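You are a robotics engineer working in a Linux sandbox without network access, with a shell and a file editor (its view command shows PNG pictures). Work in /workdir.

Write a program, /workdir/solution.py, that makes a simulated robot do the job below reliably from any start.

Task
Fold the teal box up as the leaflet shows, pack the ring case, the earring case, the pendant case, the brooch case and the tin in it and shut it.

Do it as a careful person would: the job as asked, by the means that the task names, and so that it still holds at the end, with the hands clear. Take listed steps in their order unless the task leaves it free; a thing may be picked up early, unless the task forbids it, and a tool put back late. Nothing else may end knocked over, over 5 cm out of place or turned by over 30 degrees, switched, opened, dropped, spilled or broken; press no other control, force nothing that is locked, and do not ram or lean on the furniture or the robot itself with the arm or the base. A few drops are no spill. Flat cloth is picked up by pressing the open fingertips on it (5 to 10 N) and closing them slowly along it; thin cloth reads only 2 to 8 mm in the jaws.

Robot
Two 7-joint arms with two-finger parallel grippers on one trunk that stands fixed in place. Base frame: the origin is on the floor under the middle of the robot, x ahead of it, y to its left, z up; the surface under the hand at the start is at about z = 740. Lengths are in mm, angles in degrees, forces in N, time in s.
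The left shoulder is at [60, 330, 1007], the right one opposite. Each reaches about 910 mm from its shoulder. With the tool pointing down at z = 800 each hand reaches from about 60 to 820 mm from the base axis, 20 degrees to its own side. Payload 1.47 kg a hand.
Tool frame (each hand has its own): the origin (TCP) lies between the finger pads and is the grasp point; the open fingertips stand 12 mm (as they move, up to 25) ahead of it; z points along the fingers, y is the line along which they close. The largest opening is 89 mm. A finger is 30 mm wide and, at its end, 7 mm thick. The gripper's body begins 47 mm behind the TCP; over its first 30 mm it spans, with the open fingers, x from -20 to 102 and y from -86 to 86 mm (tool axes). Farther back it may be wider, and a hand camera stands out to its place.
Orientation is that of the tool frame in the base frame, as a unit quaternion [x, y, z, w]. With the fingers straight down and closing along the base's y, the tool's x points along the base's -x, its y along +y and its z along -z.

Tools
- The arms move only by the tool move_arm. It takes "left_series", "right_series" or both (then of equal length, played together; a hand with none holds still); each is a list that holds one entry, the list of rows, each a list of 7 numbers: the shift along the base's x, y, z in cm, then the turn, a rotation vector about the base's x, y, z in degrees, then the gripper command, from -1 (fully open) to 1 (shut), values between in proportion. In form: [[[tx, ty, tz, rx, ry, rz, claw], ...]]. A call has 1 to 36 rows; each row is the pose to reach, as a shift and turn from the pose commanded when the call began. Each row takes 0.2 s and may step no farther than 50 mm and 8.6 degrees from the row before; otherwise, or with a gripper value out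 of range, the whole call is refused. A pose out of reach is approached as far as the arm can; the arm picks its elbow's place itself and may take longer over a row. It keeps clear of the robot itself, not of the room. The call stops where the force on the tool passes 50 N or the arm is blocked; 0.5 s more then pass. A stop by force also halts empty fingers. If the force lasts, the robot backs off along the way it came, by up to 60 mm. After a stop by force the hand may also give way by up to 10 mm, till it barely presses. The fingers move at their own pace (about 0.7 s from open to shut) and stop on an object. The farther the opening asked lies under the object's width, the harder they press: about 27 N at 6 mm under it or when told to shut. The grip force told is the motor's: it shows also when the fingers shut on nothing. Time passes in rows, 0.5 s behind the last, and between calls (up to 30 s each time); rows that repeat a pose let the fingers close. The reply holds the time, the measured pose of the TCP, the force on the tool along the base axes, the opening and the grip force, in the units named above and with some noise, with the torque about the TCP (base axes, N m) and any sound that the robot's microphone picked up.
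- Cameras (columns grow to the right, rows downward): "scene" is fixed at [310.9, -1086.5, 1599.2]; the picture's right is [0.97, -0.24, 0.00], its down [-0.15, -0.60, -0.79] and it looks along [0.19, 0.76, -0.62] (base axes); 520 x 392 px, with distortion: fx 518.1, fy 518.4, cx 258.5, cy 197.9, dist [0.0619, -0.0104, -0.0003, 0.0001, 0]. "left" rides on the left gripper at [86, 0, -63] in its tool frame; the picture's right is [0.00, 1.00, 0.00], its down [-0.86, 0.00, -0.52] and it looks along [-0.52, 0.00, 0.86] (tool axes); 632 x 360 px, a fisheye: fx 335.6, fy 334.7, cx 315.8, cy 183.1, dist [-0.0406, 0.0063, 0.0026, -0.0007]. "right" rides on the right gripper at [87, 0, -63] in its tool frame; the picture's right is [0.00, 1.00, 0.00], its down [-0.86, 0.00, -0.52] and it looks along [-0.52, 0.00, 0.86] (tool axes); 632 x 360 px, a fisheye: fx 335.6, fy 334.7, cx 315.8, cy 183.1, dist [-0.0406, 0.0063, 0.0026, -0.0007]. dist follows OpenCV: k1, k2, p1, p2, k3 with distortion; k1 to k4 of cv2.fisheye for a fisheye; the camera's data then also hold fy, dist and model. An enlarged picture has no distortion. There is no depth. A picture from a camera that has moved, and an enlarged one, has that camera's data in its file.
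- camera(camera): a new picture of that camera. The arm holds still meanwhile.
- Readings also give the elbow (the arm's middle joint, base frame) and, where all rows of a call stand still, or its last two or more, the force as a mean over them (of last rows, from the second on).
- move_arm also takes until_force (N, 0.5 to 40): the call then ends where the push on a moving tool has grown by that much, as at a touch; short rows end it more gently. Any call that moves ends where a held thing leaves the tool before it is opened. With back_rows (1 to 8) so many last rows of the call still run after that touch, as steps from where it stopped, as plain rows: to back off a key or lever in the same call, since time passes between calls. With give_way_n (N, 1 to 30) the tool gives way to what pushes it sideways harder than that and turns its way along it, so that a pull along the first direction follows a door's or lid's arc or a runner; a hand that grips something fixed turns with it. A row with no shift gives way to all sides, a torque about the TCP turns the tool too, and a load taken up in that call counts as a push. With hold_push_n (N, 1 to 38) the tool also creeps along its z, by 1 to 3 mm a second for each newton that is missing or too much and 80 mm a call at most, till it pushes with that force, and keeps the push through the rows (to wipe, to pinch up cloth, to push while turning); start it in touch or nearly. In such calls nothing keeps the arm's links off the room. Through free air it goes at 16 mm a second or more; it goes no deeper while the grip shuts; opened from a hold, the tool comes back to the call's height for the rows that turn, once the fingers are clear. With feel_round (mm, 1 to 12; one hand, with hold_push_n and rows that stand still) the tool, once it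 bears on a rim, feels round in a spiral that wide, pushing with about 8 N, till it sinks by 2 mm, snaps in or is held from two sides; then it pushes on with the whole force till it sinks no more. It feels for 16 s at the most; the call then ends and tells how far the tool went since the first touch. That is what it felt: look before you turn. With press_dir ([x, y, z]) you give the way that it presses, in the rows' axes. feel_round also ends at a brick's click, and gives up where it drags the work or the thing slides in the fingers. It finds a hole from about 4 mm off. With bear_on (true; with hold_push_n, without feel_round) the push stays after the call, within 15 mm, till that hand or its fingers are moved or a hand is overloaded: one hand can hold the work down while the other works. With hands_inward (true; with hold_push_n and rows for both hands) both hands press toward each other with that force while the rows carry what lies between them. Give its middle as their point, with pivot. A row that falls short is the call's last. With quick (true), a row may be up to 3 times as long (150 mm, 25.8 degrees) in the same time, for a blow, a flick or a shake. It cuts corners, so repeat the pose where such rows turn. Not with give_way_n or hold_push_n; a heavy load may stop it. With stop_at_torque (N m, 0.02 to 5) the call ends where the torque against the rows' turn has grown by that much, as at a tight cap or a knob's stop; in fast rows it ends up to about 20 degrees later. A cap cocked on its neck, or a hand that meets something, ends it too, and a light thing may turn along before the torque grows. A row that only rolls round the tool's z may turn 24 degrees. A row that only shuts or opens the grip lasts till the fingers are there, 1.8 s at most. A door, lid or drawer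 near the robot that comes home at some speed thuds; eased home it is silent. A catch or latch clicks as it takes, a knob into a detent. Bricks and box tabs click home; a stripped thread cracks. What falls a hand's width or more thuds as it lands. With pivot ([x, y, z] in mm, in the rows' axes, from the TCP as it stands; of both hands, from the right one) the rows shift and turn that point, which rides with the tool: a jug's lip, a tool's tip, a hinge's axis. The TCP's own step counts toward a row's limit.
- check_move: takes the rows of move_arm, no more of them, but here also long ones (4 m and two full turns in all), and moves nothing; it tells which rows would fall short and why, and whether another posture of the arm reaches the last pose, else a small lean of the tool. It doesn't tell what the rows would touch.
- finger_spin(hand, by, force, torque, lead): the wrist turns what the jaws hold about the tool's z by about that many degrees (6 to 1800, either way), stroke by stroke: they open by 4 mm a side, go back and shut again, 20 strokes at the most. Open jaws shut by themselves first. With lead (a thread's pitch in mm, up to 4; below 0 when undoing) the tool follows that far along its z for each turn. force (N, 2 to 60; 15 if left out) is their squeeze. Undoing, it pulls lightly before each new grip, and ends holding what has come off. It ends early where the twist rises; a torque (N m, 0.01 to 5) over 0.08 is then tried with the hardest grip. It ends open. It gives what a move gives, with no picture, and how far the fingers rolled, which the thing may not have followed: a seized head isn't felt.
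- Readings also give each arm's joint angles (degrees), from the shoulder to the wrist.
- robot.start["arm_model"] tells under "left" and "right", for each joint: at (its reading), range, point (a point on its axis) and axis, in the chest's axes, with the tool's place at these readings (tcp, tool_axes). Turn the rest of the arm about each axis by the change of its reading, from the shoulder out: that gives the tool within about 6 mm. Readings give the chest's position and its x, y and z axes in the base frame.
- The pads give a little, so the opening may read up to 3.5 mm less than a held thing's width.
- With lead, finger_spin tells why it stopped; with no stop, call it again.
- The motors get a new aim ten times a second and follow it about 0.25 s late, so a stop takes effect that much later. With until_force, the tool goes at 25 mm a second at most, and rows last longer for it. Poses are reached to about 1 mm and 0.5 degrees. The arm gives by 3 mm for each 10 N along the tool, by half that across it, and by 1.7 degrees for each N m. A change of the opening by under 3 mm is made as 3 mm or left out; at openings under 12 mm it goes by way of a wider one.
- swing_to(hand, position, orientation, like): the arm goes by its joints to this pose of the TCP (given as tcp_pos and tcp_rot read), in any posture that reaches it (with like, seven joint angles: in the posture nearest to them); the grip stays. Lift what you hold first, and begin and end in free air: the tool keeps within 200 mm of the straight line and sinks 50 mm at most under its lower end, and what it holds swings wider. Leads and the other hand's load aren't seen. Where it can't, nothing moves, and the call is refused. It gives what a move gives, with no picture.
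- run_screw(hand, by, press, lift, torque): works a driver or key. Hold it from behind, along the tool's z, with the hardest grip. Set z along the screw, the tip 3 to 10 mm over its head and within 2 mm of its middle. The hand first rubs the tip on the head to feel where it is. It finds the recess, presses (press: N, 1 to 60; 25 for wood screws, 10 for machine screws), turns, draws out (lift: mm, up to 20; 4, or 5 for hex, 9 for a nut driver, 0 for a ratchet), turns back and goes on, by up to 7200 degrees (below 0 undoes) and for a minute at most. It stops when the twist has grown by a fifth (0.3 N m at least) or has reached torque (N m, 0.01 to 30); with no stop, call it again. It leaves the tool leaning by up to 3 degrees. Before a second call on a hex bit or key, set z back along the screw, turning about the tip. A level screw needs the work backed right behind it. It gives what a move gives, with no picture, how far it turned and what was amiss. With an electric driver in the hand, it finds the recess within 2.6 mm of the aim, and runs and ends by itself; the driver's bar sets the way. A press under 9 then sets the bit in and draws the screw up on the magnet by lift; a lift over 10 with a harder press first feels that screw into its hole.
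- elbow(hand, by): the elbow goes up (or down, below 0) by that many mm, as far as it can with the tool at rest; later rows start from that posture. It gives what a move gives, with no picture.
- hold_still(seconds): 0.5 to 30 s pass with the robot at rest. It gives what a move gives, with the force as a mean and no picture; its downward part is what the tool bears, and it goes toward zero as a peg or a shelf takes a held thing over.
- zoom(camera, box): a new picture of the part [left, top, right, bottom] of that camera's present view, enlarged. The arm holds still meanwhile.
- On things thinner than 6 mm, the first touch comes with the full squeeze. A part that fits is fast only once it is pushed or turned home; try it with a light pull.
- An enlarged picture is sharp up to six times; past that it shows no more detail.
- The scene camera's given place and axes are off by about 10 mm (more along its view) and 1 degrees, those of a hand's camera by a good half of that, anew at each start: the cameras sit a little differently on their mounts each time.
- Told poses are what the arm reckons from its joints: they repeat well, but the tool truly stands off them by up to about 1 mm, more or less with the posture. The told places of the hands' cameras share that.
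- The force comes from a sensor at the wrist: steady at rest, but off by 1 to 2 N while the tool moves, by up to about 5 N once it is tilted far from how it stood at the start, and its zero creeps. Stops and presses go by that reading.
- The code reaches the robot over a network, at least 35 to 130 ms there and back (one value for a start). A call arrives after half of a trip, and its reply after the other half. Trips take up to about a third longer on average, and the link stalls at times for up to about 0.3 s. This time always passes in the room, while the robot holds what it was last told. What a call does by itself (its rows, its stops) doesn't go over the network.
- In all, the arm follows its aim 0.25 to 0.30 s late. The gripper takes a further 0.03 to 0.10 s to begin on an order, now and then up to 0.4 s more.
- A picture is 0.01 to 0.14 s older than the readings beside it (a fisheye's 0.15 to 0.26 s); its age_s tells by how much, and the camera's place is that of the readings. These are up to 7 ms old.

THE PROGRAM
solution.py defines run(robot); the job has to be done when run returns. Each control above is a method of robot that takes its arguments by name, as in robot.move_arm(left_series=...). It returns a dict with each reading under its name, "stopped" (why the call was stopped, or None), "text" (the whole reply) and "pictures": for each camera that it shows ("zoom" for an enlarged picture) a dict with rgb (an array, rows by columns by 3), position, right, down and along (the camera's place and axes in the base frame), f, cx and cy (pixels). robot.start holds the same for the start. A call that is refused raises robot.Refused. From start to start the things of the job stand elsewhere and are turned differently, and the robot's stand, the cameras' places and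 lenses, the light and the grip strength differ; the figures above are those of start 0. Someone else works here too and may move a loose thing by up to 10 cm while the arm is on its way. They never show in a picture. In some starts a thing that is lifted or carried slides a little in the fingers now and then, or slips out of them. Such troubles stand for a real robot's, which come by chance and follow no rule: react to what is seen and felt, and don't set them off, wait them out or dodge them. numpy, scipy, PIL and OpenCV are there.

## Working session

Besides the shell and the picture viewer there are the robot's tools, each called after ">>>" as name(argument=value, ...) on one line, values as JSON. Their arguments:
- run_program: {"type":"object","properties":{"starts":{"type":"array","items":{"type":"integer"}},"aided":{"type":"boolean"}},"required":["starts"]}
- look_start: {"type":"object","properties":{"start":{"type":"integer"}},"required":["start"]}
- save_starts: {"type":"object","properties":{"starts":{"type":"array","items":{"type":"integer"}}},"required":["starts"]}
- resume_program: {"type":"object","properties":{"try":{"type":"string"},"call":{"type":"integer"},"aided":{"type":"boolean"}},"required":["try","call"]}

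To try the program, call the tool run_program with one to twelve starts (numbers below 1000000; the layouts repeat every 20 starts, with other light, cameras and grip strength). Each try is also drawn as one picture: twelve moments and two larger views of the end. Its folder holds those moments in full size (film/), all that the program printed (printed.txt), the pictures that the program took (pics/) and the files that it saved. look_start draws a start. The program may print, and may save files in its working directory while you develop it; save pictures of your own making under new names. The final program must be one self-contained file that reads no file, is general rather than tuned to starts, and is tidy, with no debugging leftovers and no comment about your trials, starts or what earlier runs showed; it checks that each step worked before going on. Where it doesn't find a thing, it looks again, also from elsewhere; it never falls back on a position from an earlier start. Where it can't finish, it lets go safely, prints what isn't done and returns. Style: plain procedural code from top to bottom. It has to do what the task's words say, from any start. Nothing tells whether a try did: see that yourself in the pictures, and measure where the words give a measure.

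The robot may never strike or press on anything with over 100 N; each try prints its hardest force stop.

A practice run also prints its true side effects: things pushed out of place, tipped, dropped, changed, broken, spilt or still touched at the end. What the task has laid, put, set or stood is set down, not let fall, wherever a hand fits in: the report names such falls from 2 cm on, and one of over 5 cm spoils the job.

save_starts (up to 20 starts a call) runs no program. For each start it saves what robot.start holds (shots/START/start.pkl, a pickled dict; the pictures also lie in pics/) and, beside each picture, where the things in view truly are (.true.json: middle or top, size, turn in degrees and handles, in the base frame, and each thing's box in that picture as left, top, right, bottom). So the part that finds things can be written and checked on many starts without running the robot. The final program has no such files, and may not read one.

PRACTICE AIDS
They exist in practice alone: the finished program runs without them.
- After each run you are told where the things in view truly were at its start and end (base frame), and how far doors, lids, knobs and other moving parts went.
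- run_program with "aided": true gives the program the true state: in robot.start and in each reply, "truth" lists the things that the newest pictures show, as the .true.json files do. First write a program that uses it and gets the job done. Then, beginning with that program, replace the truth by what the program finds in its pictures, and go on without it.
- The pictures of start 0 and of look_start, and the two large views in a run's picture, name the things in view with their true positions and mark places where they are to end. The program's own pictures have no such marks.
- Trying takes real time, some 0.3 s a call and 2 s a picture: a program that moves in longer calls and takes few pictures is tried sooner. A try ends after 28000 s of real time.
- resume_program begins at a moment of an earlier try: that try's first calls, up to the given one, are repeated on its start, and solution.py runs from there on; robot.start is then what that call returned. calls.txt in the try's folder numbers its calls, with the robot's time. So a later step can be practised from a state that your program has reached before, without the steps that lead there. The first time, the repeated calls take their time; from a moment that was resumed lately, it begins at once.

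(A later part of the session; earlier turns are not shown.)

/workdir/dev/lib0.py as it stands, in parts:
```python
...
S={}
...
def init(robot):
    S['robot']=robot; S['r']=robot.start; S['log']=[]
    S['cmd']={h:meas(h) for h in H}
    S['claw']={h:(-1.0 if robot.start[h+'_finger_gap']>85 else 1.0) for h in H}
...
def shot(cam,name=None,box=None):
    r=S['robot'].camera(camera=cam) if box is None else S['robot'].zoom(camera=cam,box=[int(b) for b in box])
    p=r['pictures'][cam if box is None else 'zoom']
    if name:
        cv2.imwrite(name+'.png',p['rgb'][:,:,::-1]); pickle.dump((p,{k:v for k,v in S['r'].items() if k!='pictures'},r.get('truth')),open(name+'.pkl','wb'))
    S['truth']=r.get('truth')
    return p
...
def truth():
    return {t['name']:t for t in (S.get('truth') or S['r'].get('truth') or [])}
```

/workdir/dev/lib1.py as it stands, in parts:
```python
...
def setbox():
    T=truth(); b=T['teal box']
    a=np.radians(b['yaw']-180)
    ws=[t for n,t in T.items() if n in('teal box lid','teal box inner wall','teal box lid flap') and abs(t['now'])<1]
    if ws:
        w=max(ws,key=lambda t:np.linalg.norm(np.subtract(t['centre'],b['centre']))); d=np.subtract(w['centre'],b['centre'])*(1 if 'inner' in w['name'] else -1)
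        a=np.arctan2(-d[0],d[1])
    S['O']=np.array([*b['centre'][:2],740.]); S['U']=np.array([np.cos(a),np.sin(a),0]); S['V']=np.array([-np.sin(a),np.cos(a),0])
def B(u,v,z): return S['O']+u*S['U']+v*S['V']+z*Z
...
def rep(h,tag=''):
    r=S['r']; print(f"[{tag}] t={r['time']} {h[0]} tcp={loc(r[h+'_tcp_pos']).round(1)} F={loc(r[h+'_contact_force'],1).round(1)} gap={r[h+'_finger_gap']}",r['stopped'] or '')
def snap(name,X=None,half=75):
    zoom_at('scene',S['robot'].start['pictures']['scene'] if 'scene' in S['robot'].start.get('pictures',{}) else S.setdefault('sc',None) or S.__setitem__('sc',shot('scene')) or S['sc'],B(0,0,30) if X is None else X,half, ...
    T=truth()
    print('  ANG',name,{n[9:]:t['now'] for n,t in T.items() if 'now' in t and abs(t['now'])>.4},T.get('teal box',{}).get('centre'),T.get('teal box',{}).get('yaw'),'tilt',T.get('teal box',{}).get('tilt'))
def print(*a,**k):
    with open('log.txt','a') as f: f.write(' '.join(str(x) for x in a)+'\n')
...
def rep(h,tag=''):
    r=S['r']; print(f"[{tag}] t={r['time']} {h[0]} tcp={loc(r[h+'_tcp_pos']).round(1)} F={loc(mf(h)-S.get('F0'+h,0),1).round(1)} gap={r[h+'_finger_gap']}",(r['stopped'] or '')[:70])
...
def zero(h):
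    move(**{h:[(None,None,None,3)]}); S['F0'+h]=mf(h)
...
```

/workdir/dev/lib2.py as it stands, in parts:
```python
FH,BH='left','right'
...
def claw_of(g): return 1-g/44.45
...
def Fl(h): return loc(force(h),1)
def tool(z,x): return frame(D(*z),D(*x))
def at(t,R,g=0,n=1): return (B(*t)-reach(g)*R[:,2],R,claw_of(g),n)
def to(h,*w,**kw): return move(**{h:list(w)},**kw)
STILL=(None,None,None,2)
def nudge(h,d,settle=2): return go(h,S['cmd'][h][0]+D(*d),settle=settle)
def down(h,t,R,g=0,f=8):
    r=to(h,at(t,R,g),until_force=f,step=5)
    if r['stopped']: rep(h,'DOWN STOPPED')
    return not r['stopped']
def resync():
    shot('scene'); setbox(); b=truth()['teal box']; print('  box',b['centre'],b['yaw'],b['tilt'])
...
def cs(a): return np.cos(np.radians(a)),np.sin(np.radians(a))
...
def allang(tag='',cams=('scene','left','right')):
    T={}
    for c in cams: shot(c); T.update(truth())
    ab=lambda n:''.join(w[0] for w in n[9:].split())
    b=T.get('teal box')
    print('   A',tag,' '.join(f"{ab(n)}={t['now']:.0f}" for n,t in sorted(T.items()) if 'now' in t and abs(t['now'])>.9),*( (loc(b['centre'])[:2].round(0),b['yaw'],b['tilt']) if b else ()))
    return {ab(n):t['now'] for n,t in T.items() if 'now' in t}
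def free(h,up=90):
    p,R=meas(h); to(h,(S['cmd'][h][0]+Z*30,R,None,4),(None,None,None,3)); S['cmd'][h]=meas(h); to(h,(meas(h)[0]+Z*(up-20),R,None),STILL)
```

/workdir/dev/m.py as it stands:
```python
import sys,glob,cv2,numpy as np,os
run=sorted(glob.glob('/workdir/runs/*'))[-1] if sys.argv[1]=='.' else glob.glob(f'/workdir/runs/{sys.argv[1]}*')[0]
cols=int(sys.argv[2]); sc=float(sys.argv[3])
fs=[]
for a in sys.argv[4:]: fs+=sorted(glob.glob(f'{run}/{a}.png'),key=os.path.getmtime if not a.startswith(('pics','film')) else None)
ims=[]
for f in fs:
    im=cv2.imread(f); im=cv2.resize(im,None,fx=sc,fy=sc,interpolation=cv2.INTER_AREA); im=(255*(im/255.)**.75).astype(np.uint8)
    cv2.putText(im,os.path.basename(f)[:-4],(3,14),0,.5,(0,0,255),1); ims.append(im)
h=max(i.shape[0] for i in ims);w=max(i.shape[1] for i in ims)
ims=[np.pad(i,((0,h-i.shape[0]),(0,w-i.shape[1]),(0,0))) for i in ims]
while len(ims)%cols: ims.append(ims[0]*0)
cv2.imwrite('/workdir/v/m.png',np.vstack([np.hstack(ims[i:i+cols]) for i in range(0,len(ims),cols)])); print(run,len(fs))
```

>>> resume_program(try="016_start0", call=224, aided=true)

```text
start 0: the program ran to its end; ended at 297 s after 50 calls; force stops 0; side effects: order box is still touched; picture: runs/017_start0/film.png
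truly, at the start (base frame, mm): teal box middle [536.0, 15.0, 741.0], turned 177.0 degrees; ring case middle [496.0, 320.0, 756.0], turned 15.0 degrees; teal box inside top [536.0, 14.0, 743.0], turned 177.0 degrees; earring case middle [749.0, 296.0, 753.0], turned 25.0 degrees; pendant case middle [498.0, 411.0, 753.0], turned 91.0 degrees; brooch case middle [573.0, -449.0, 754.0], turned -118.0 degrees; tin middle [664.0, -342.0, 752.0], turned 113.0 degrees; teal box inner wall middle [544.0, 190.0, 741.0], turned to -0.0 degrees (shut 90.0, open 0.0); teal box wall top middle [542.0, 158.0, 741.0], turned to -0.0 degrees (shut 90.0, open 0.0); teal box right front ear middle [410.0, 129.0, 741.0], turned to -0.0 degrees (shut 90.0, open 0.0); teal box front wall middle [541.0, 126.0, 741.0], turned to -0.0 degrees (shut 90.0, open 0.0); teal box right lid wing middle [407.0, -199.0, 741.0], turned to 0.0 degrees (shut 90.0, open 0.0); teal box right back ear middle [401.0, -86.0, 741.0], turned to 0.0 degrees (shut 90.0, open 0.0); teal box lid middle [526.0, -201.0, 741.0], turned to 0.0 degrees (shut 90.0, open 0.0); teal box back wall middle [531.0, -95.0, 741.0], turned to -0.0 degrees (shut 90.0, open 0.0); teal box left front ear middle [671.0, 117.0, 741.0], turned to -0.0 degrees (shut 90.0, open 0.0)
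truly, at the end (base frame, mm): teal box middle [539.0, 24.0, 741.0], turned -179.0 degrees; ring case middle [496.0, 320.0, 756.0], turned 15.0 degrees; teal box inside top [539.0, 22.0, 743.0], turned -179.0 degrees; earring case middle [749.0, 296.0, 753.0], turned 25.0 degrees; pendant case middle [498.0, 411.0, 753.0], turned 91.0 degrees; brooch case middle [573.0, -449.0, 754.0], turned -118.0 degrees; tin middle [664.0, -342.0, 752.0], turned 113.0 degrees; teal box back wall middle [541.0, -87.0, 742.0], turned to 0.0 degrees (shut 90.0, open 0.0); teal box inner wall middle [538.0, 118.0, 807.0], turned to 71.8 degrees (shut 90.0, open 0.0); teal box left back ear middle [615.0, -59.0, 772.0], turned to 77.9 degrees (shut 90.0, open 0.0); teal box wall top middle [538.0, 143.0, 790.0], turned to 29.2 degrees (shut 90.0, open 0.0); teal box front wall middle [538.0, 124.0, 764.0], turned to 51.0 degrees (shut 90.0, open 0.0); teal box left side middle [642.0, 25.0, 771.0], turned to 87.4 degrees (shut 90.0, open 0.0); teal box right side middle [437.0, 23.0, 771.0], turned to 87.7 degrees (shut 90.0, open 0.0); teal box right front ear middle [465.0, 104.0, 772.0], turned to 85.4 degrees (shut 90.0, open 0.0); teal box left front ear middle [612.0, 106.0, 772.0], turned to 85.2 degrees (shut 90.0, open 0.0)
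truly, parts that move: teal box inner wall turns from 90 (shut) to 0 (open) degrees: -0 at the start, -0 to 123 on the way, 71.8 at the end; teal box wall top turns from 90 (shut) to 0 (open) degrees: -0 at the start, -1.7 to 58.7 on the way, 29.2 at the end; teal box right front ear turns from 90 (shut) to 0 (open) degrees: -0 at the start, -77.8 to 150.7 on the way, 85.4 at the end; teal box front wall turns from 90 (shut) to 0 (open) degrees: -0 at the start, -0 to 90.7 on the way, 51 at the end; teal box right lid wing turns from 90 (shut) to 0 (open) degrees: 0 at the start, 0 to 0 on the way, 0 at the end; teal box right back ear turns from 90 (shut) to 0 (open) degrees: 0 at the start, -77.8 to 0 on the way, -39 at the end; teal box lid turns from 90 (shut) to 0 (open) degrees: 0 at the start, 0 to 0 on the way, -0 at the end; teal box back wall turns from 90 (shut) to 0 (open) degrees: -0 at the start, -0 to -0 on the way, 0 at the end
```

```bash
cd /workdir; dev/L
```

```text
  box [539.0, 20.0, 741.0] -179.0 0
[90 62 44 91 0] t=271.8 l tcp=[ -0.   44.7 115.2] F=[0.4 1.5 2.6] gap=0.0 
   A  fw=91 iw=47 lbe=78 lfe=92 ls=80 rfe=93 rs=83 wt=12 [0. 0.] -179.0 0
[90 75 40 80 58] t=273.7 l tcp=[ -0.2  68.1 102.5] F=[-0.1 -1.2  3.4] gap=58.0 
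   A  fw=89 iw=61 lbe=78 lfe=90 ls=80 rbe=-39 rfe=90 rs=83 wt=14 [0. 0.] -179.0 0
[90 90 39 68 59] t=275.6 l tcp=[ 0.1 67.1 89. ] F=[ 0.1 -1.1  3.1] gap=58.0 
   A  fw=88 iw=78 lbe=78 lfe=89 ls=80 rbe=-39 rfe=89 rs=83 wt=14 [0. 0.] -179.0 0
[90 105 40 57 58] t=277.5 l tcp=[ 0.1 67.3 79.2] F=[-0.4 -0.3  3.7] gap=58.0 
   A  fw=89 iw=90 lbe=78 lfe=90 ls=80 rbe=-39 rfe=89 rs=83 wt=13 [0. 0.] -179.0 0
[90 118 43 49 53] t=279.4 l tcp=[ 0.1 67.1 73. ] F=[-0.9 -1.7  6.8] gap=53.6 
   A  fw=90 iw=101 lbe=78 lfe=90 ls=81 rfe=90 rs=83 wt=11 [0. 0.] -179.0 0
[90 130 46 41 42] t=282.4 l tcp=[ 0.5 63.2 68.4] F=[-1.3 -1.6  8.2] gap=42.8 stopped in row 5 (left hand): the held thing left the tool; the comman
   A  fw=90 iw=108 lbe=78 lfe=90 ls=82 rfe=90 rs=83 wt=11 [0. 1.] -179.0 0
[90 142 51 34 34] t=284.4 l tcp=[ 1.1 65.6 66.4] F=[-3.5  1.  14.8] gap=35.6 
   A  fw=90 iw=113 lbe=78 lfe=90 ls=83 rfe=90 rs=83 wt=15 [0. 0.] -179.0 0
[90 154 57 29 27] t=286.3 l tcp=[ 1.3 68.2 64.1] F=[-5.5  1.6 19.1] gap=31.0 
   A  fw=90 iw=117 lbe=78 lfe=90 ls=84 rfe=90 rs=84 wt=20 [0. 0.] -179.0 0
[90 166 64 24 19] t=288.8 l tcp=[ 1.4 71.1 58.3] F=[-6.1  1.2 19.4] gap=24.8 
   A  fw=90 iw=119 lbe=78 lfe=90 ls=86 rfe=90 rs=86 wt=32 [0. 0.] -179.0 0
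[90 180 73 20 9] t=291.2 l tcp=[ 1.6 77.  51.1] F=[-3.6  1.  14.3] gap=11.9 
   A  fw=90 iw=122 lbe=78 lfe=90 ls=87 rfe=90 rs=87 wt=53 [0. 0.] -179.0 0
[90 180 77 20 0] t=293.3 l tcp=[ 1.8 78.4 49.4] F=[-2.3  3.2 10.8] gap=9.4 
   A  fw=90 iw=121 lbe=78 lfe=90 ls=88 rfe=90 rs=88 wt=59 [0. 0.] -179.0 0
   A end fw=51 iw=72 lbe=78 lfe=85 ls=87 rfe=85 rs=88 wt=29 [0. 4.] -179.0 0
```

```bash
cd /workdir; awk '$2>291 && $2<294' runs/017_start0/calls.txt; cat > dev/e14.py <<'E'
def run(robot):
    init(robot); setbox(); resync(); h=FH
    for i in range(9):
        nudge(h,(0,0,-2.5)); rep(h,f'{i}'); allang(cams=('scene',))
        if Fl(h)[2]>42: break
    nudge(h,(0,0,10)); rep(h); allang(cams=('scene',))
    to(h,(None,None,claw_of(30),4)); to(h,(S['cmd'][h][0]+Z*90,None,None)); allang('end')
E
cat dev/lib0.py dev/lib1.py dev/lib2.py dev/lib3.py dev/e14.py > solution.py
```

```text
262 291.2 s move_arm
263 291.3 s camera
264 291.4 s camera
265 291.4 s camera
266 293.3 s move_arm
267 293.4 s camera
268 293.4 s camera
269 293.5 s camera
```

>>> resume_program(try="017_start0", call=267, aided=true)

```text
start 0: the program ran to its end; ended at 311 s after 26 calls; force stops 0; side effects: order box is still touched; picture: runs/018_start0/film.png
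truly, at the start (base frame, mm): teal box middle [536.0, 15.0, 741.0], turned 177.0 degrees; ring case middle [496.0, 320.0, 756.0], turned 15.0 degrees; teal box inside top [536.0, 14.0, 743.0], turned 177.0 degrees; earring case middle [749.0, 296.0, 753.0], turned 25.0 degrees; pendant case middle [498.0, 411.0, 753.0], turned 91.0 degrees; brooch case middle [573.0, -449.0, 754.0], turned -118.0 degrees; tin middle [664.0, -342.0, 752.0], turned 113.0 degrees; teal box inner wall middle [544.0, 190.0, 741.0], turned to -0.0 degrees (shut 90.0, open 0.0); teal box wall top middle [542.0, 158.0, 741.0], turned to -0.0 degrees (shut 90.0, open 0.0); teal box right front ear middle [410.0, 129.0, 741.0], turned to -0.0 degrees (shut 90.0, open 0.0); teal box front wall middle [541.0, 126.0, 741.0], turned to -0.0 degrees (shut 90.0, open 0.0); teal box right lid wing middle [407.0, -199.0, 741.0], turned to 0.0 degrees (shut 90.0, open 0.0); teal box right back ear middle [401.0, -86.0, 741.0], turned to 0.0 degrees (shut 90.0, open 0.0); teal box lid middle [526.0, -201.0, 741.0], turned to 0.0 degrees (shut 90.0, open 0.0); teal box back wall middle [531.0, -95.0, 741.0], turned to -0.0 degrees (shut 90.0, open 0.0); teal box left front ear middle [671.0, 117.0, 741.0], turned to -0.0 degrees (shut 90.0, open 0.0)
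truly, at the end (base frame, mm): teal box middle [539.0, 28.0, 741.0], turned -179.0 degrees; ring case middle [496.0, 320.0, 756.0], turned 15.0 degrees; teal box inside top [539.0, 26.0, 743.0], turned -179.0 degrees; earring case middle [749.0, 296.0, 753.0], turned 25.0 degrees; pendant case middle [498.0, 411.0, 753.0], turned 91.0 degrees; brooch case middle [573.0, -449.0, 754.0], turned -118.0 degrees; tin middle [664.0, -342.0, 752.0], turned 113.0 degrees; teal box inner wall middle [538.0, 120.0, 804.0], turned to 71.8 degrees (shut 90.0, open 0.0); teal box back wall middle [541.0, -83.0, 742.0], turned to 0.0 degrees (shut 90.0, open 0.0); teal box left back ear middle [614.0, -56.0, 772.0], turned to 77.8 degrees (shut 90.0, open 0.0); teal box wall top middle [537.0, 146.0, 790.0], turned to 34.9 degrees (shut 90.0, open 0.0); teal box front wall middle [538.0, 127.0, 764.0], turned to 51.2 degrees (shut 90.0, open 0.0); teal box left side middle [642.0, 29.0, 771.0], turned to 87.4 degrees (shut 90.0, open 0.0); teal box right front ear middle [465.0, 107.0, 771.0], turned to 86.2 degrees (shut 90.0, open 0.0); teal box left front ear middle [611.0, 109.0, 772.0], turned to 85.2 degrees (shut 90.0, open 0.0); teal box right side middle [437.0, 26.0, 771.0], turned to 88.6 degrees (shut 90.0, open 0.0)
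truly, parts that move: teal box inner wall turns from 90 (shut) to 0 (open) degrees: -0 at the start, -0 to 123 on the way, 71.8 at the end; teal box wall top turns from 90 (shut) to 0 (open) degrees: -0 at the start, -0 to 61.5 on the way, 34.9 at the end; teal box right front ear turns from 90 (shut) to 0 (open) degrees: -0 at the start, -0 to 92.6 on the way, 86.2 at the end; teal box front wall turns from 90 (shut) to 0 (open) degrees: -0 at the start, -0 to 90.7 on the way, 51.2 at the end; teal box right lid wing turns from 90 (shut) to 0 (open) degrees: 0 at the start, 0 to 0 on the way, 0 at the end; teal box right back ear turns from 90 (shut) to 0 (open) degrees: 0 at the start, 0 to 0 on the way, 0 at the end; teal box lid turns from 90 (shut) to 0 (open) degrees: 0 at the start, 0 to 0 on the way, 0 at the end; teal box back wall turns from 90 (shut) to 0 (open) degrees: -0 at the start, -0 to -0 on the way, 0 at the end
```

```bash
cd /workdir; dev/L
```

```text
  box [539.0, 20.0, 741.0] -179.0 0
[0] t=294.7 l tcp=[ 1.9 78.3 49.5] F=[-4.3  4.3 14.9] gap=9.4 
   A  fw=90 iw=120 lbe=78 lfe=90 ls=88 rfe=90 rs=88 wt=59 [0. 0.] -179.0 0
[1] t=296.0 l tcp=[ 1.9 78.3 49.4] F=[-7.2  5.8 20.7] gap=9.4 
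   A  fw=90 iw=120 lbe=78 lfe=90 ls=88 rfe=90 rs=88 wt=60 [0. 0.] -179.0 0
[2] t=297.3 l tcp=[ 2.  78.3 49.4] F=[-9.   6.8 24.6] gap=9.4 
   A  fw=90 iw=120 lbe=78 lfe=90 ls=88 rfe=90 rs=88 wt=60 [0. 0.] -179.0 0
[3] t=298.6 l tcp=[ 2.5 78.1 48.6] F=[-10.7   7.8  29. ] gap=9.4 
   A  fw=90 iw=119 lbe=78 lfe=90 ls=88 rfe=90 rs=88 wt=60 [0. 0.] -179.0 0
[4] t=299.9 l tcp=[ 2.8 78.3 47.1] F=[-9.8  7.8 29.6] gap=9.4 
   A  fw=90 iw=119 lbe=78 lfe=90 ls=88 rfe=90 rs=88 wt=61 [ 1. -0.] -179.0 0
[5] t=301.2 l tcp=[ 3.6 77.9 44.7] F=[-9.1  7.5 30. ] gap=9.4 
   A  fw=90 iw=119 lbe=78 lfe=90 ls=88 rfe=90 rs=88 wt=61 [ 1. -0.] -179.0 0
[6] t=302.5 l tcp=[ 4.3 77.9 42.8] F=[-8.1  7.3 30.3] gap=9.4 
   A  fw=90 iw=119 lbe=78 lfe=90 ls=88 rfe=90 rs=88 wt=61 [ 1. -0.] -179.0 0
[7] t=303.9 l tcp=[ 4.6 78.  41.2] F=[-7.2  7.  30.6] gap=9.4 
   A  fw=90 iw=118 lbe=78 lfe=90 ls=88 rfe=90 rs=88 wt=61 [ 1. -0.] -179.0 0
[8] t=305.2 l tcp=[ 5.3 78.  38.6] F=[-6.5  7.9 30.7] gap=9.4 
   A  fw=90 iw=118 lbe=78 lfe=90 ls=88 rfe=90 rs=88 wt=62 [ 1. -0.] -179.0 0
[] t=306.5 l tcp=[ 5.3 78.  38.6] F=[ 3.6  2.6 11.7] gap=9.4 
   A  fw=90 iw=118 lbe=78 lfe=90 ls=88 rfe=90 rs=88 wt=62 [ 1. -0.] -179.0 0
   A end fw=51 iw=72 lbe=78 lfe=85 ls=87 rfe=86 rs=89 wt=35 [0. 8.] -179.0 0
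```

```bash
cd /workdir; cat > dev/e15.py <<'E'
def run(robot):
    init(robot); setbox(); resync(); h=BH
    free(BH); R=tool((.4,.1,-1),(0,-1,0))
    to(h,at((-70,-20,110),R),at((-85,78,100),R),at((-85,78,80),R),STILL); zero(h); down(h,(-85,78,66),R,f=5)
    for i in range(10):
        nudge(h,(0,0,-2.5)); rep(h,f'{i}'); rep(FH); allang(cams=('scene',))
        if Fl(h)[2]>40: break
    shot('right','r')
    to(FH,(None,None,claw_of(30),4)); allang('open');  nudge(h,(0,0,40)); allang('end'); to(FH,(S['cmd'][FH][0]+Z*90,None,None))
E
cat dev/lib0.py dev/lib1.py dev/lib2.py dev/lib3.py dev/e15.py > solution.py
```

```text
(no output)
```

>>> resume_program(try="017_start0", call=267, aided=true)

```text
start 0: the program ran to its end; ended at 322 s after 36 calls; force stops 0; side effects: none; picture: runs/019_start0/film.png
truly, at the start (base frame, mm): teal box middle [536.0, 15.0, 741.0], turned 177.0 degrees; ring case middle [496.0, 320.0, 756.0], turned 15.0 degrees; teal box inside top [536.0, 14.0, 743.0], turned 177.0 degrees; earring case middle [749.0, 296.0, 753.0], turned 25.0 degrees; pendant case middle [498.0, 411.0, 753.0], turned 91.0 degrees; brooch case middle [573.0, -449.0, 754.0], turned -118.0 degrees; tin middle [664.0, -342.0, 752.0], turned 113.0 degrees; teal box inner wall middle [544.0, 190.0, 741.0], turned to -0.0 degrees (shut 90.0, open 0.0); teal box wall top middle [542.0, 158.0, 741.0], turned to -0.0 degrees (shut 90.0, open 0.0); teal box right front ear middle [410.0, 129.0, 741.0], turned to -0.0 degrees (shut 90.0, open 0.0); teal box front wall middle [541.0, 126.0, 741.0], turned to -0.0 degrees (shut 90.0, open 0.0); teal box right lid wing middle [407.0, -199.0, 741.0], turned to 0.0 degrees (shut 90.0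, open 0.0); teal box right back ear middle [401.0, -86.0, 741.0], turned to 0.0 degrees (shut 90.0, open 0.0); teal box lid middle [526.0, -201.0, 741.0], turned to 0.0 degrees (shut 90.0, open 0.0); teal box back wall middle [531.0, -95.0, 741.0], turned to -0.0 degrees (shut 90.0, open 0.0); teal box left front ear middle [671.0, 117.0, 741.0], turned to -0.0 degrees (shut 90.0, open 0.0)
truly, at the end (base frame, mm): teal box middle [549.0, 11.0, 742.0], turned 179.0 degrees; ring case middle [496.0, 320.0, 756.0], turned 15.0 degrees; teal box inside top [549.0, 9.0, 743.0], turned 179.0 degrees; earring case middle [749.0, 296.0, 753.0], turned 25.0 degrees; pendant case middle [498.0, 411.0, 753.0], turned 91.0 degrees; brooch case middle [573.0, -449.0, 754.0], turned -118.0 degrees; tin middle [664.0, -342.0, 752.0], turned 113.0 degrees; teal box inner wall middle [550.0, 102.0, 803.0], turned to 71.9 degrees (shut 90.0, open 0.0); teal box right front ear middle [477.0, 92.0, 771.0], turned to 86.1 degrees (shut 90.0, open 0.0); teal box wall top middle [551.0, 129.0, 790.0], turned to 37.8 degrees (shut 90.0, open 0.0); teal box right side middle [447.0, 12.0, 771.0], turned to 88.5 degrees (shut 90.0, open 0.0); teal box front wall middle [551.0, 111.0, 764.0], turned to 51.2 degrees (shut 90.0, open 0.0); teal box left front ear middle [624.0, 91.0, 772.0], turned to 85.2 degrees (shut 90.0, open 0.0); teal box left side middle [652.0, 10.0, 771.0], turned to 87.4 degrees (shut 90.0, open 0.0); teal box right back ear middle [427.0, -88.0, 770.0], turned to -38.9 degrees (shut 90.0, open 0.0); teal box left back ear middle [622.0, -74.0, 772.0], turned to 77.6 degrees (shut 90.0, open 0.0)
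truly, parts that move: teal box inner wall turns from 90 (shut) to 0 (open) degrees: -0 at the start, -0 to 120.8 on the way, 71.9 at the end; teal box wall top turns from 90 (shut) to 0 (open) degrees: -0 at the start, -0 to 69.8 on the way, 37.8 at the end; teal box right front ear turns from 90 (shut) to 0 (open) degrees: -0 at the start, -0 to 90 on the way, 86.1 at the end; teal box front wall turns from 90 (shut) to 0 (open) degrees: -0 at the start, -0 to 90.5 on the way, 51.2 at the end; teal box right lid wing turns from 90 (shut) to 0 (open) degrees: 0 at the start, 0 to 0 on the way, 0 at the end; teal box right back ear turns from 90 (shut) to 0 (open) degrees: 0 at the start, -39 to 0 on the way, -38.9 at the end; teal box lid turns from 90 (shut) to 0 (open) degrees: 0 at the start, 0 to 0 on the way, 0 at the end; teal box back wall turns from 90 (shut) to 0 (open) degrees: -0 at the start, -0 to -0 on the way, -0 at the end
```

```bash
cd /workdir; dev/L
```

```text
  box [539.0, 20.0, 741.0] -179.0 0
   RESYNC right [ 1.3 -3.9 20.6] [0.1, -1.3, -1.8]
   TXT right hand out of reach, approached as far as the arm can: row 7 (row 7: the arm would meet the other arm; short by 4.0 mm and 0.0 degrees)
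[0] t=303.4 r tcp=[-95.1  76.1  87.4] F=[-0.5 -0.9  2.8] gap=0.0 
[] t=303.4 l tcp=[ 2.1 78.1 49.4] F=[-1.8  2.8 10.3] gap=9.4 
   A  fw=90 iw=120 lbe=78 lfe=90 ls=88 rbe=-39 rfe=90 rs=88 wt=60 [0. 0.] -179.0 0
[1] t=304.8 r tcp=[-94.8  76.3  86.7] F=[-1.8 -2.5  6.1] gap=0.0 
[] t=304.8 l tcp=[ 2.1 78.2 49.4] F=[-1.6  2.8 10.1] gap=9.4 
   A  fw=90 iw=120 lbe=78 lfe=90 ls=88 rbe=-39 rfe=90 rs=88 wt=60 [0. 0.] -179.0 0
[2] t=306.1 r tcp=[-94.8  76.4  86.5] F=[-2.9 -3.9  9.6] gap=0.0 
[] t=306.1 l tcp=[ 2.1 78.2 49.3] F=[-1.6  2.9  9.8] gap=9.4 
   A  fw=90 iw=119 lbe=78 lfe=90 ls=88 rbe=-39 rfe=90 rs=88 wt=60 [0. 0.] -179.0 0
[3] t=307.4 r tcp=[-94.6  76.6  86.3] F=[-4.2 -5.2 12.9] gap=0.0 
[] t=307.4 l tcp=[ 2.2 78.3 49.2] F=[-1.4  3.   9.5] gap=9.4 
   A  fw=90 iw=119 lbe=78 lfe=90 ls=88 rbe=-39 rfe=90 rs=88 wt=61 [ 1. -0.] -179.0 0
[4] t=308.7 r tcp=[-94.5  76.7  86.2] F=[-4.6 -5.3 15.6] gap=0.0 
[] t=308.7 l tcp=[ 2.4 78.4 49.1] F=[-0.9  3.   9.2] gap=9.4 
   A  fw=90 iw=119 lbe=78 lfe=90 ls=88 rbe=-39 rfe=90 rs=88 wt=61 [ 1. -0.] -179.0 0
[5] t=310.0 r tcp=[-94.4  77.1  86.2] F=[-6.4 -7.2 20.4] gap=0.0 
[] t=310.0 l tcp=[ 2.6 78.6 49. ] F=[-0.7  3.4  8.9] gap=9.4 
   A  fw=90 iw=118 lbe=78 lfe=90 ls=88 rbe=-39 rfe=90 rs=88 wt=61 [ 1. -0.] -180.0 1
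[6] t=311.3 r tcp=[-94.4  77.8  86.2] F=[-7.7 -8.6 23.6] gap=0.0 
[] t=311.3 l tcp=[ 2.9 78.9 48.9] F=[-0.3  3.8  8.5] gap=9.4 
   A  fw=90 iw=118 lbe=78 lfe=90 ls=88 rbe=-39 rfe=90 rs=88 wt=62 [ 1. -0.] -180.0 1
[7] t=312.8 r tcp=[-94.2  78.1  86.1] F=[-8.8 -9.4 27.7] gap=0.0 
[] t=312.8 l tcp=[ 3.1 79.1 48.8] F=[0.4 4.1 8. ] gap=9.4 
   A  fw=90 iw=117 lbe=78 lfe=90 ls=88 rbe=-39 rfe=90 rs=88 wt=63 [ 1. -0.] -180.0 1
[8] t=314.1 r tcp=[-93.7  78.4  85.9] F=[-10.1 -10.6  31. ] gap=0.0 
[] t=314.1 l tcp=[ 3.3 79.4 48.5] F=[0.9 4.4 7.6] gap=9.4 
   A  fw=90 iw=116 lbe=78 lfe=90 ls=88 rbe=-39 rfe=90 rs=88 wt=64 [ 1. -0.] -180.0 1
[9] t=315.4 r tcp=[-93.5  78.6  85.8] F=[-10.5 -10.6  33.6] gap=0.0 
[] t=315.4 l tcp=[ 3.6 79.5 48.3] F=[1.7 4.5 7.1] gap=9.7 
   A  fw=90 iw=114 lbe=78 lfe=90 ls=88 rbe=-39 rfe=90 rs=88 wt=66 [1. 1.] -180.0 1
   A open fw=90 iw=108 lbe=78 lfe=90 ls=88 rbe=-39 rfe=90 rs=88 wt=70 [2. 2.] -180.0 6
   A end fw=88 iw=99 lbe=78 lfe=89 ls=88 rbe=-39 rfe=89 rs=88 wt=53 [ 2. 10.] -179.0 0
```

```bash
cd /workdir; awk '$2>299 && $2<304' runs/019_start0/calls.txt; cat >> dev/lib3.py <<'E'
def a1(tag=''):
    shot('scene'); T=truth(); g=lambda n:T.get('teal box '+n,{}).get('now',np.nan)
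    fw,wt,iw=g('front wall'),g('wall top'),g('inner wall')
    P=np.array([81.5,1.5])+58.3*np.array(cs(fw))+6.7*np.array(cs(fw+wt))+59.5*np.array(cs(fw+wt+iw))
    print('    ',tag,fw,wt,iw,'tab',P.round(1),g('left side'),g('right side'),T.get('teal box',{}).get('tilt'))
E
cat > dev/e15.py <<'E'
def run(robot):
    init(robot); setbox(); resync(); h=BH
    nudge(h,(0,0,3)); zero(h)
    for i in range(16):
        F=Fl(h); nudge(h,(.6*F[0],.6*F[1],-2.0)); rep(h,f'{i}'); a1()
        if i==6: to(FH,(None,None,claw_of(13),4)); rep(FH); a1('loose')
        if Fl(h)[2]>44: break
    to(FH,(None,None,claw_of(8),4)); rep(FH); a1('tight'); rep(h)
    nudge(h,(0,0,20)); a1('up'); to(FH,(None,None,claw_of(30),4)); a1('open');  nudge(h,(0,0,40)); to(FH,(S['cmd'][FH][0]+Z*90,None,None)); a1('end')
E
cat dev/lib0.py dev/lib1.py dev/lib2.py dev/lib3.py dev/e15.py > solution.py
```

```text
272 300.2 s move_arm
273 302.2 s move_arm
274 303.4 s move_arm
275 303.5 s camera
```

>>> resume_program(try="019_start0", call=275, aided=true)

```text
start 0: the program ran to its end; ended at 338 s after 46 calls; force stops 0; side effects: none; picture: runs/020_start0/film.png
truly, at the start (base frame, mm): teal box middle [536.0, 15.0, 741.0], turned 177.0 degrees; ring case middle [496.0, 320.0, 756.0], turned 15.0 degrees; teal box inside top [536.0, 14.0, 743.0], turned 177.0 degrees; earring case middle [749.0, 296.0, 753.0], turned 25.0 degrees; pendant case middle [498.0, 411.0, 753.0], turned 91.0 degrees; brooch case middle [573.0, -449.0, 754.0], turned -118.0 degrees; tin middle [664.0, -342.0, 752.0], turned 113.0 degrees; teal box inner wall middle [544.0, 190.0, 741.0], turned to -0.0 degrees (shut 90.0, open 0.0); teal box wall top middle [542.0, 158.0, 741.0], turned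 to -0.0 degrees (shut 90.0, open 0.0); teal box right front ear middle [410.0, 129.0, 741.0], turned to -0.0 degrees (shut 90.0, open 0.0); teal box front wall middle [541.0, 126.0, 741.0], turned to -0.0 degrees (shut 90.0, open 0.0); teal box right lid wing middle [407.0, -199.0, 741.0], turned to 0.0 degrees (shut 90.0, open 0.0); teal box right back ear middle [401.0, -86.0, 741.0], turned to 0.0 degrees (shut 90.0, open 0.0); teal box lid middle [526.0, -201.0, 741.0], turned to 0.0 degrees (shut 90.0, open 0.0); teal box back wall middle [531.0, -95.0, 741.0], turned to -0.0 degrees (shut 90.0, open 0.0); teal box left front ear middle [671.0, 117.0, 741.0], turned to -0.0 degrees (shut 90.0, open 0.0)
truly, at the end (base frame, mm): teal box middle [537.0, 16.0, 742.0], turned -178.0 degrees; ring case middle [496.0, 320.0, 756.0], turned 15.0 degrees; teal box inside top [537.0, 14.0, 743.0], turned -178.0 degrees; earring case middle [749.0, 296.0, 753.0], turned 25.0 degrees; pendant case middle [498.0, 411.0, 753.0], turned 91.0 degrees; brooch case middle [573.0, -449.0, 754.0], turned -118.0 degrees; tin middle [664.0, -342.0, 752.0], turned 113.0 degrees; teal box wall top middle [534.0, 94.0, 801.0], turned to 69.6 degrees (shut 90.0, open 0.0); teal box right front ear middle [461.0, 92.0, 771.0], turned to 89.6 degrees (shut 90.0, open 0.0); teal box inner wall middle [534.0, 91.0, 773.0], turned to 109.3 degrees (shut 90.0, open 0.0); teal box front wall middle [534.0, 98.0, 771.0], turned to 89.9 degrees (shut 90.0, open 0.0); teal box right side middle [435.0, 13.0, 771.0], turned to 88.4 degrees (shut 90.0, open 0.0); teal box left front ear middle [607.0, 97.0, 771.0], turned to 89.6 degrees (shut 90.0, open 0.0); teal box left side middle [639.0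, 19.0, 771.0], turned to 88.3 degrees (shut 90.0, open 0.0); teal box right back ear middle [419.0, -89.0, 770.0], turned to -39.0 degrees (shut 90.0, open 0.0); teal box left back ear middle [613.0, -66.0, 771.0], turned to 78.0 degrees (shut 90.0, open 0.0)
truly, parts that move: teal box inner wall turns from 90 (shut) to 0 (open) degrees: -0 at the start, -0 to 120.8 on the way, 109.3 at the end; teal box wall top turns from 90 (shut) to 0 (open) degrees: -0 at the start, -0 to 71.2 on the way, 69.6 at the end; teal box right front ear turns from 90 (shut) to 0 (open) degrees: -0 at the start, -0 to 90 on the way, 89.6 at the end; teal box front wall turns from 90 (shut) to 0 (open) degrees: -0 at the start, -0 to 90.5 on the way, 89.9 at the end; teal box right lid wing turns from 90 (shut) to 0 (open) degrees: 0 at the start, 0 to 0 on the way, 0 at the end; teal box right back ear turns from 90 (shut) to 0 (open) degrees: 0 at the start, -39 to 0 on the way, -39 at the end; teal box lid turns from 90 (shut) to 0 (open) degrees: 0 at the start, 0 to 0 on the way, 0 at the end; teal box back wall turns from 90 (shut) to 0 (open) degrees: -0 at the start, -0 to -0 on the way, -0 at the end
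```

```bash
cd /workdir; dev/L
```

```text
  box [539.0, 20.0, 741.0] -179.0 0
[0] t=307.3 r tcp=[-94.6  76.2  87.8] F=[-0.6 -0.1  1.2] gap=0.0 
      90.4 59.9 119.6 tab [75.2  3.6] 87.9 87.9 0
[1] t=308.6 r tcp=[-94.6  76.5  87. ] F=[-1.3 -0.9  4.3] gap=0.0 
      90.4 60.0 119.6 tab [75.3  3.6] 88.0 88.0 0
[2] t=309.9 r tcp=[-94.8  76.3  86.9] F=[ 0.3 -0.3  5.8] gap=0.0 
      90.4 60.0 119.5 tab [75.2  3.6] 88.0 88.0 0
[3] t=311.3 r tcp=[-94.8  76.3  86.6] F=[-0.8 -1.6  8.8] gap=0.0 
      90.4 60.1 119.4 tab [75.2  3.6] 88.0 88.0 0
[4] t=312.7 r tcp=[-94.8  76.3  86.5] F=[-1.1 -1.4 11.4] gap=0.0 
      90.4 60.2 119.3 tab [75.2  3.6] 88.0 88.0 0
[5] t=314.0 r tcp=[-94.6  76.3  86.4] F=[-1.3 -1.  13.9] gap=0.0 
      90.4 60.3 119.2 tab [75.1  3.6] 88.0 88.0 0
[6] t=315.4 r tcp=[-94.7  76.2  86.4] F=[ 0.4  0.3 14.5] gap=0.0 
      90.4 60.4 119.2 tab [75.2  3.6] 88.0 88.0 0
[] t=318.1 l tcp=[ 1.8 77.7 49.4] F=[ 0.1 -1.9  0.1] gap=13.7 
     loose 90.0 64.8 109.6 tab [69.6  3.4] 88.1 88.1 0
[7] t=319.4 r tcp=[-94.9  76.8  85.8] F=[-2.2 -1.  18.1] gap=0.0 
      89.6 66.6 107.5 tab [69.2  3.4] 88.1 88.1 0
[8] t=320.8 r tcp=[-95.   76.6  85.3] F=[-1.3 -1.  19.8] gap=0.0 
      89.5 70.7 103.7 tab [69.4  2.9] 88.3 88.3 0
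[9] t=322.1 r tcp=[-95.1  76.6  85.3] F=[-0.6 -1.2 22.3] gap=0.0 
      89.5 70.8 103.6 tab [69.4  2.9] 88.3 88.3 0
[10] t=323.4 r tcp=[-95.   76.4  85.3] F=[-1.  -1.7 24.1] gap=0.0 
      89.5 70.9 103.5 tab [69.4  2.9] 88.3 88.3 0
[11] t=324.7 r tcp=[-95.   76.4  85.3] F=[-1.3 -1.7 26.6] gap=0.0 
      89.5 70.9 103.4 tab [69.3  2.9] 88.3 88.3 0
[12] t=326.0 r tcp=[-95.1  76.3  85.2] F=[ 1.3  0.3 28. ] gap=0.0 
      89.5 71.0 103.4 tab [69.4  2.9] 88.3 88.3 0
[13] t=327.3 r tcp=[-95.1  76.4  85.2] F=[-2.3 -2.7 32.5] gap=0.0 
      89.5 71.1 103.2 tab [69.3  2.9] 88.3 88.3 0
[14] t=328.6 r tcp=[-95.2  76.3  85.1] F=[-0.3 -1.2 34. ] gap=0.0 
      89.5 71.1 103.1 tab [69.2  2.9] 88.3 88.3 0
[15] t=330.0 r tcp=[-95.2  76.2  85. ] F=[-0.6 -0.8 36.5] gap=0.0 
      89.5 71.2 103.0 tab [69.2  2.9] 88.3 88.3 0
[] t=331.7 l tcp=[ 1.8 77.9 49.6] F=[ 1.1 -0.5  0. ] gap=13.3 
     tight 89.5 71.1 103.2 tab [69.3  2.9] 88.3 88.3 0
[] t=331.7 r tcp=[-95.2  76.1  85.1] F=[-0.7 -0.9 36.7] gap=0.0 
     up 90.4 69.7 110.3 tab [75.2  2.6] 88.3 88.3 0
     open 90.4 69.9 109.0 tab [74.1  2.6] 88.4 88.4 0
     end 89.9 69.6 109.3 tab [74.1  2.7] 88.3 88.4 0
```

```bash
cd /workdir; tail -2 runs/020_start0/calls.txt; cat > dev/e16.py <<'E'
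def run(robot):
    init(robot); setbox(); resync(); h=FH
    free(BH); to(BH,at((-70,-120,150),tool((0,.3,-1),(0,-1,0))))
    R=tool((0,0,-1),(0,1,0))
    to(h,(None,None,1,4),at((0,77,110),R),at((0,77,80),R),STILL); zero(h); down(h,(0,77,66),R,f=5)
    for i in range(16):
        F=Fl(h); nudge(h,(.6*F[0],.6*F[1],-2.0)); rep(h,f'{i}'); a1()
        if Fl(h)[2]>44: break
    print(S['r']['text'])
    nudge(h,(0,0,30)); a1('up'); nudge(h,(0,60,100)); a1('end'); snap('a',B(0,60,30),50); shot('left','l')
E
cat dev/lib0.py dev/lib1.py dev/lib2.py dev/lib3.py dev/e16.py > solution.py
```

```text
320 337.9 s move_arm
321 337.9 s camera
```

>>> resume_program(try="020_start0", call=321, aided=true)

```text
start 0: the program ran to its end; ended at 376 s after 45 calls; force stops 0; side effects: none; picture: runs/021_start0/film.png
truly, at the start (base frame, mm): teal box middle [536.0, 15.0, 741.0], turned 177.0 degrees; ring case middle [496.0, 320.0, 756.0], turned 15.0 degrees; teal box inside top [536.0, 14.0, 743.0], turned 177.0 degrees; earring case middle [749.0, 296.0, 753.0], turned 25.0 degrees; pendant case middle [498.0, 411.0, 753.0], turned 91.0 degrees; brooch case middle [573.0, -449.0, 754.0], turned -118.0 degrees; tin middle [664.0, -342.0, 752.0], turned 113.0 degrees; teal box inner wall middle [544.0, 190.0, 741.0], turned to -0.0 degrees (shut 90.0, open 0.0); teal box wall top middle [542.0, 158.0, 741.0], turned to -0.0 degrees (shut 90.0, open 0.0); teal box right front ear middle [410.0, 129.0, 741.0], turned to -0.0 degrees (shut 90.0, open 0.0); teal box front wall middle [541.0, 126.0, 741.0], turned to -0.0 degrees (shut 90.0, open 0.0); teal box right lid wing middle [407.0, -199.0, 741.0], turned to 0.0 degrees (shut 90.0, open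 0.0); teal box right back ear middle [401.0, -86.0, 741.0], turned to 0.0 degrees (shut 90.0, open 0.0); teal box lid middle [526.0, -201.0, 741.0], turned to 0.0 degrees (shut 90.0, open 0.0); teal box back wall middle [531.0, -95.0, 741.0], turned to -0.0 degrees (shut 90.0, open 0.0); teal box left front ear middle [671.0, 117.0, 741.0], turned to -0.0 degrees (shut 90.0, open 0.0)
truly, at the end (base frame, mm): teal box middle [527.0, 21.0, 742.0], turned -177.0 degrees; ring case middle [496.0, 320.0, 756.0], turned 15.0 degrees; teal box inside top [527.0, 19.0, 743.0], turned -177.0 degrees; earring case middle [749.0, 296.0, 753.0], turned 25.0 degrees; pendant case middle [498.0, 411.0, 753.0], turned 91.0 degrees; brooch case middle [573.0, -449.0, 754.0], turned -118.0 degrees; tin middle [664.0, -342.0, 752.0], turned 113.0 degrees; teal box wall top middle [523.0, 99.0, 800.0], turned to 88.1 degrees (shut 90.0, open 0.0); teal box right back ear middle [411.0, -85.0, 770.0], turned to -39.0 degrees (shut 90.0, open 0.0); teal box front wall middle [523.0, 103.0, 771.0], turned to 89.5 degrees (shut 90.0, open 0.0); teal box inner wall middle [523.0, 96.0, 771.0], turned to 91.2 degrees (shut 90.0, open 0.0); teal box left front ear middle [596.0, 103.0, 771.0], turned to 89.6 degrees (shut 90.0, open 0.0); teal box right front ear middle [451.0, 96.0, 771.0], turned to 89.6 degrees (shut 90.0, open 0.0); teal box back wall middle [532.0, -90.0, 742.0], turned to -0.2 degrees (shut 90.0, open 0.0); teal box right side middle [425.0, 16.0, 771.0], turned to 89.2 degrees (shut 90.0, open 0.0); teal box left back ear middle [604.0, -60.0, 771.0], turned to 77.9 degrees (shut 90.0, open 0.0)
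truly, parts that move: teal box inner wall turns from 90 (shut) to 0 (open) degrees: -0 at the start, -0 to 119.7 on the way, 91.2 at the end; teal box wall top turns from 90 (shut) to 0 (open) degrees: -0 at the start, -0 to 88.1 on the way, 88.1 at the end; teal box right front ear turns from 90 (shut) to 0 (open) degrees: -0 at the start, -0 to 90.1 on the way, 89.6 at the end; teal box front wall turns from 90 (shut) to 0 (open) degrees: -0 at the start, -0 to 90.4 on the way, 89.5 at the end; teal box right lid wing turns from 90 (shut) to 0 (open) degrees: 0 at the start, 0 to 0 on the way, 0 at the end; teal box right back ear turns from 90 (shut) to 0 (open) degrees: 0 at the start, -39 to 0 on the way, -39 at the end; teal box lid turns from 90 (shut) to 0 (open) degrees: 0 at the start, 0 to 0 on the way, 0 at the end; teal box back wall turns from 90 (shut) to 0 (open) degrees: -0 at the start, -0.2 to -0 on the way, -0.2 at the end
```

```bash
cd /workdir; dev/L | cut -c1-130; python3 dev/m.py . 2 1 a l
```

```text
  box [537.0, 16.0, 742.0] -178.0 0
[0] t=353.0 l tcp=[-0.5 76.8 89. ] F=[0.1 0.  0.3] gap=0.0 
      89.9 69.6 109.3 tab [74.1  2.7] 88.3 88.4 0
[1] t=354.3 l tcp=[-0.3 76.8 87.9] F=[-0.1  0.3  2.4] gap=0.0 
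      89.9 69.6 109.3 tab [74.1  2.7] 88.3 88.4 0
[2] t=355.6 l tcp=[-0.3 76.8 87.7] F=[-1.7  1.2  6.5] gap=0.0 
      89.9 69.6 109.3 tab [74.1  2.7] 88.3 88.4 0
[3] t=356.9 l tcp=[-0.5 76.3 87.6] F=[-2.   0.8  9.2] gap=0.0 
      90.3 69.6 109.3 tab [74.1  2.6] 88.3 88.4 0
[4] t=358.3 l tcp=[-0.6 76.8 87.6] F=[ 0.1 -0.1 10.4] gap=0.0 
      89.9 69.7 109.2 tab [74.1  2.6] 88.3 88.4 0
[5] t=359.6 l tcp=[-0.6 76.7 87.4] F=[-1.1  0.5 13.4] gap=0.0 
      89.9 71.1 107.8 tab [74.   2.5] 88.4 88.4 0
[6] t=360.9 l tcp=[-0.6 76.4 86.8] F=[-1.8  0.7 15. ] gap=0.0 
      90.0 75.2 103.9 tab [74.1  2. ] 88.6 88.6 0
   TXT heard: click, click
[7] t=362.2 l tcp=[-1.  75.8 86.3] F=[-1.3  0.7 17.5] gap=0.0 
      90.2 80.0 99.2 tab [74.1  1.4] 88.8 88.8 0
[8] t=363.5 l tcp=[-1.  75.9 86.3] F=[-1.  -0.  19.3] gap=0.0 
      90.2 80.0 99.2 tab [74.1  1.4] 88.8 88.8 0
[9] t=364.8 l tcp=[-1.1 75.9 86.3] F=[-0.8  0.1 21.9] gap=0.0 
      90.2 80.0 99.2 tab [74.1  1.4] 88.8 88.8 0
[10] t=366.1 l tcp=[-1.1 75.7 86.2] F=[-1.2  0.5 24.8] gap=0.0 
      90.4 80.2 99.0 tab [74.1  1.4] 88.8 88.8 0
[11] t=367.4 l tcp=[-1.1 75.6 85.8] F=[-2.1  1.1 27.7] gap=0.0 
      90.4 83.1 96.2 tab [74.1  1.1] 88.9 88.9 0
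[12] t=368.7 l tcp=[-1.1 75.8 85.6] F=[-0.2  0.7 29.8] gap=0.0 
      90.4 84.5 94.7 tab [74.   0.9] 89.0 89.0 0
[13] t=370.1 l tcp=[-1.1 75.8 85.4] F=[-1.8  0.3 32.9] gap=0.0 
      90.4 86.2 93.0 tab [74.   0.7] 89.1 89.1 0
[14] t=371.4 l tcp=[-1.1 75.8 85.3] F=[-0.8  0.1 34. ] gap=0.0 
      90.4 87.0 92.4 tab [74.2  0.6] 89.1 89.1 0
[15] t=372.7 l tcp=[-1.2 75.8 85.2] F=[-0.9  0.5 36.7] gap=0.0 
      90.4 88.0 92.4 tab [75.2  0.5] 89.1 89.1 0
time: 372.7
left_tcp_pos: [533.2, 91.7, 825.2]
left_tcp_rot: [0.695, 0.719, 0.007, 0.015]
left_contact_force: [-0.9, 0.0, 36.5]
left_mean force: [-1.06, 0.17, 36.55]
left_moment: [0.09, 0.05, -0.01]
left_finger_gap: 0.0
left_grasp_force: 20.8
left_joint angles: [30.5, 20.8, -4.0, 115.4, 1.8, 41.9, 117.5]
left_elbow: [193.9, 254.9, 1262.1]
right_tcp_pos: [470.8, -112.8, 914.0]
right_tcp_rot: [0.711, -0.688, -0.104, -0.1]
right_contact_force: [0.3, -0.1, 0.3]
right_mean force: [0.19, 0.0, 0.26]
right_moment: [-0.01, 0.04, -0.01]
right_finger_gap: 0.0
right_grasp_force: 20.9
right_joint angles: [48.8, -0.8, -26.7, 129.2, 20.8, 47.7, 96.5]
right_elbow: [105.9, -313.0, 1301.0]
left joints allow a turn about the tool's z of: [330.0, -90.0]
chest position: [-0.5, -0.3, 1007.0]
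chest axes: [[1.0, 0.0, 0.0007], [0.0, 1.0, 0.0001], [-0.0007, -0.0001, 1.0]]
     up 89.5 88.1 91.2 tab [74.1  0.6] 89.2 89.2 0
     end 89.5 88.1 91.2 tab [74.1  0.6] nan 89.2 0
  ANG a {'wall top': 88.1, 'right back ear': -39.0, 'front wall': 89.5, 'inner wall': 91.2, 'left front ear': 89.6, 'right front e
/workdir/runs/021_start0 2
```

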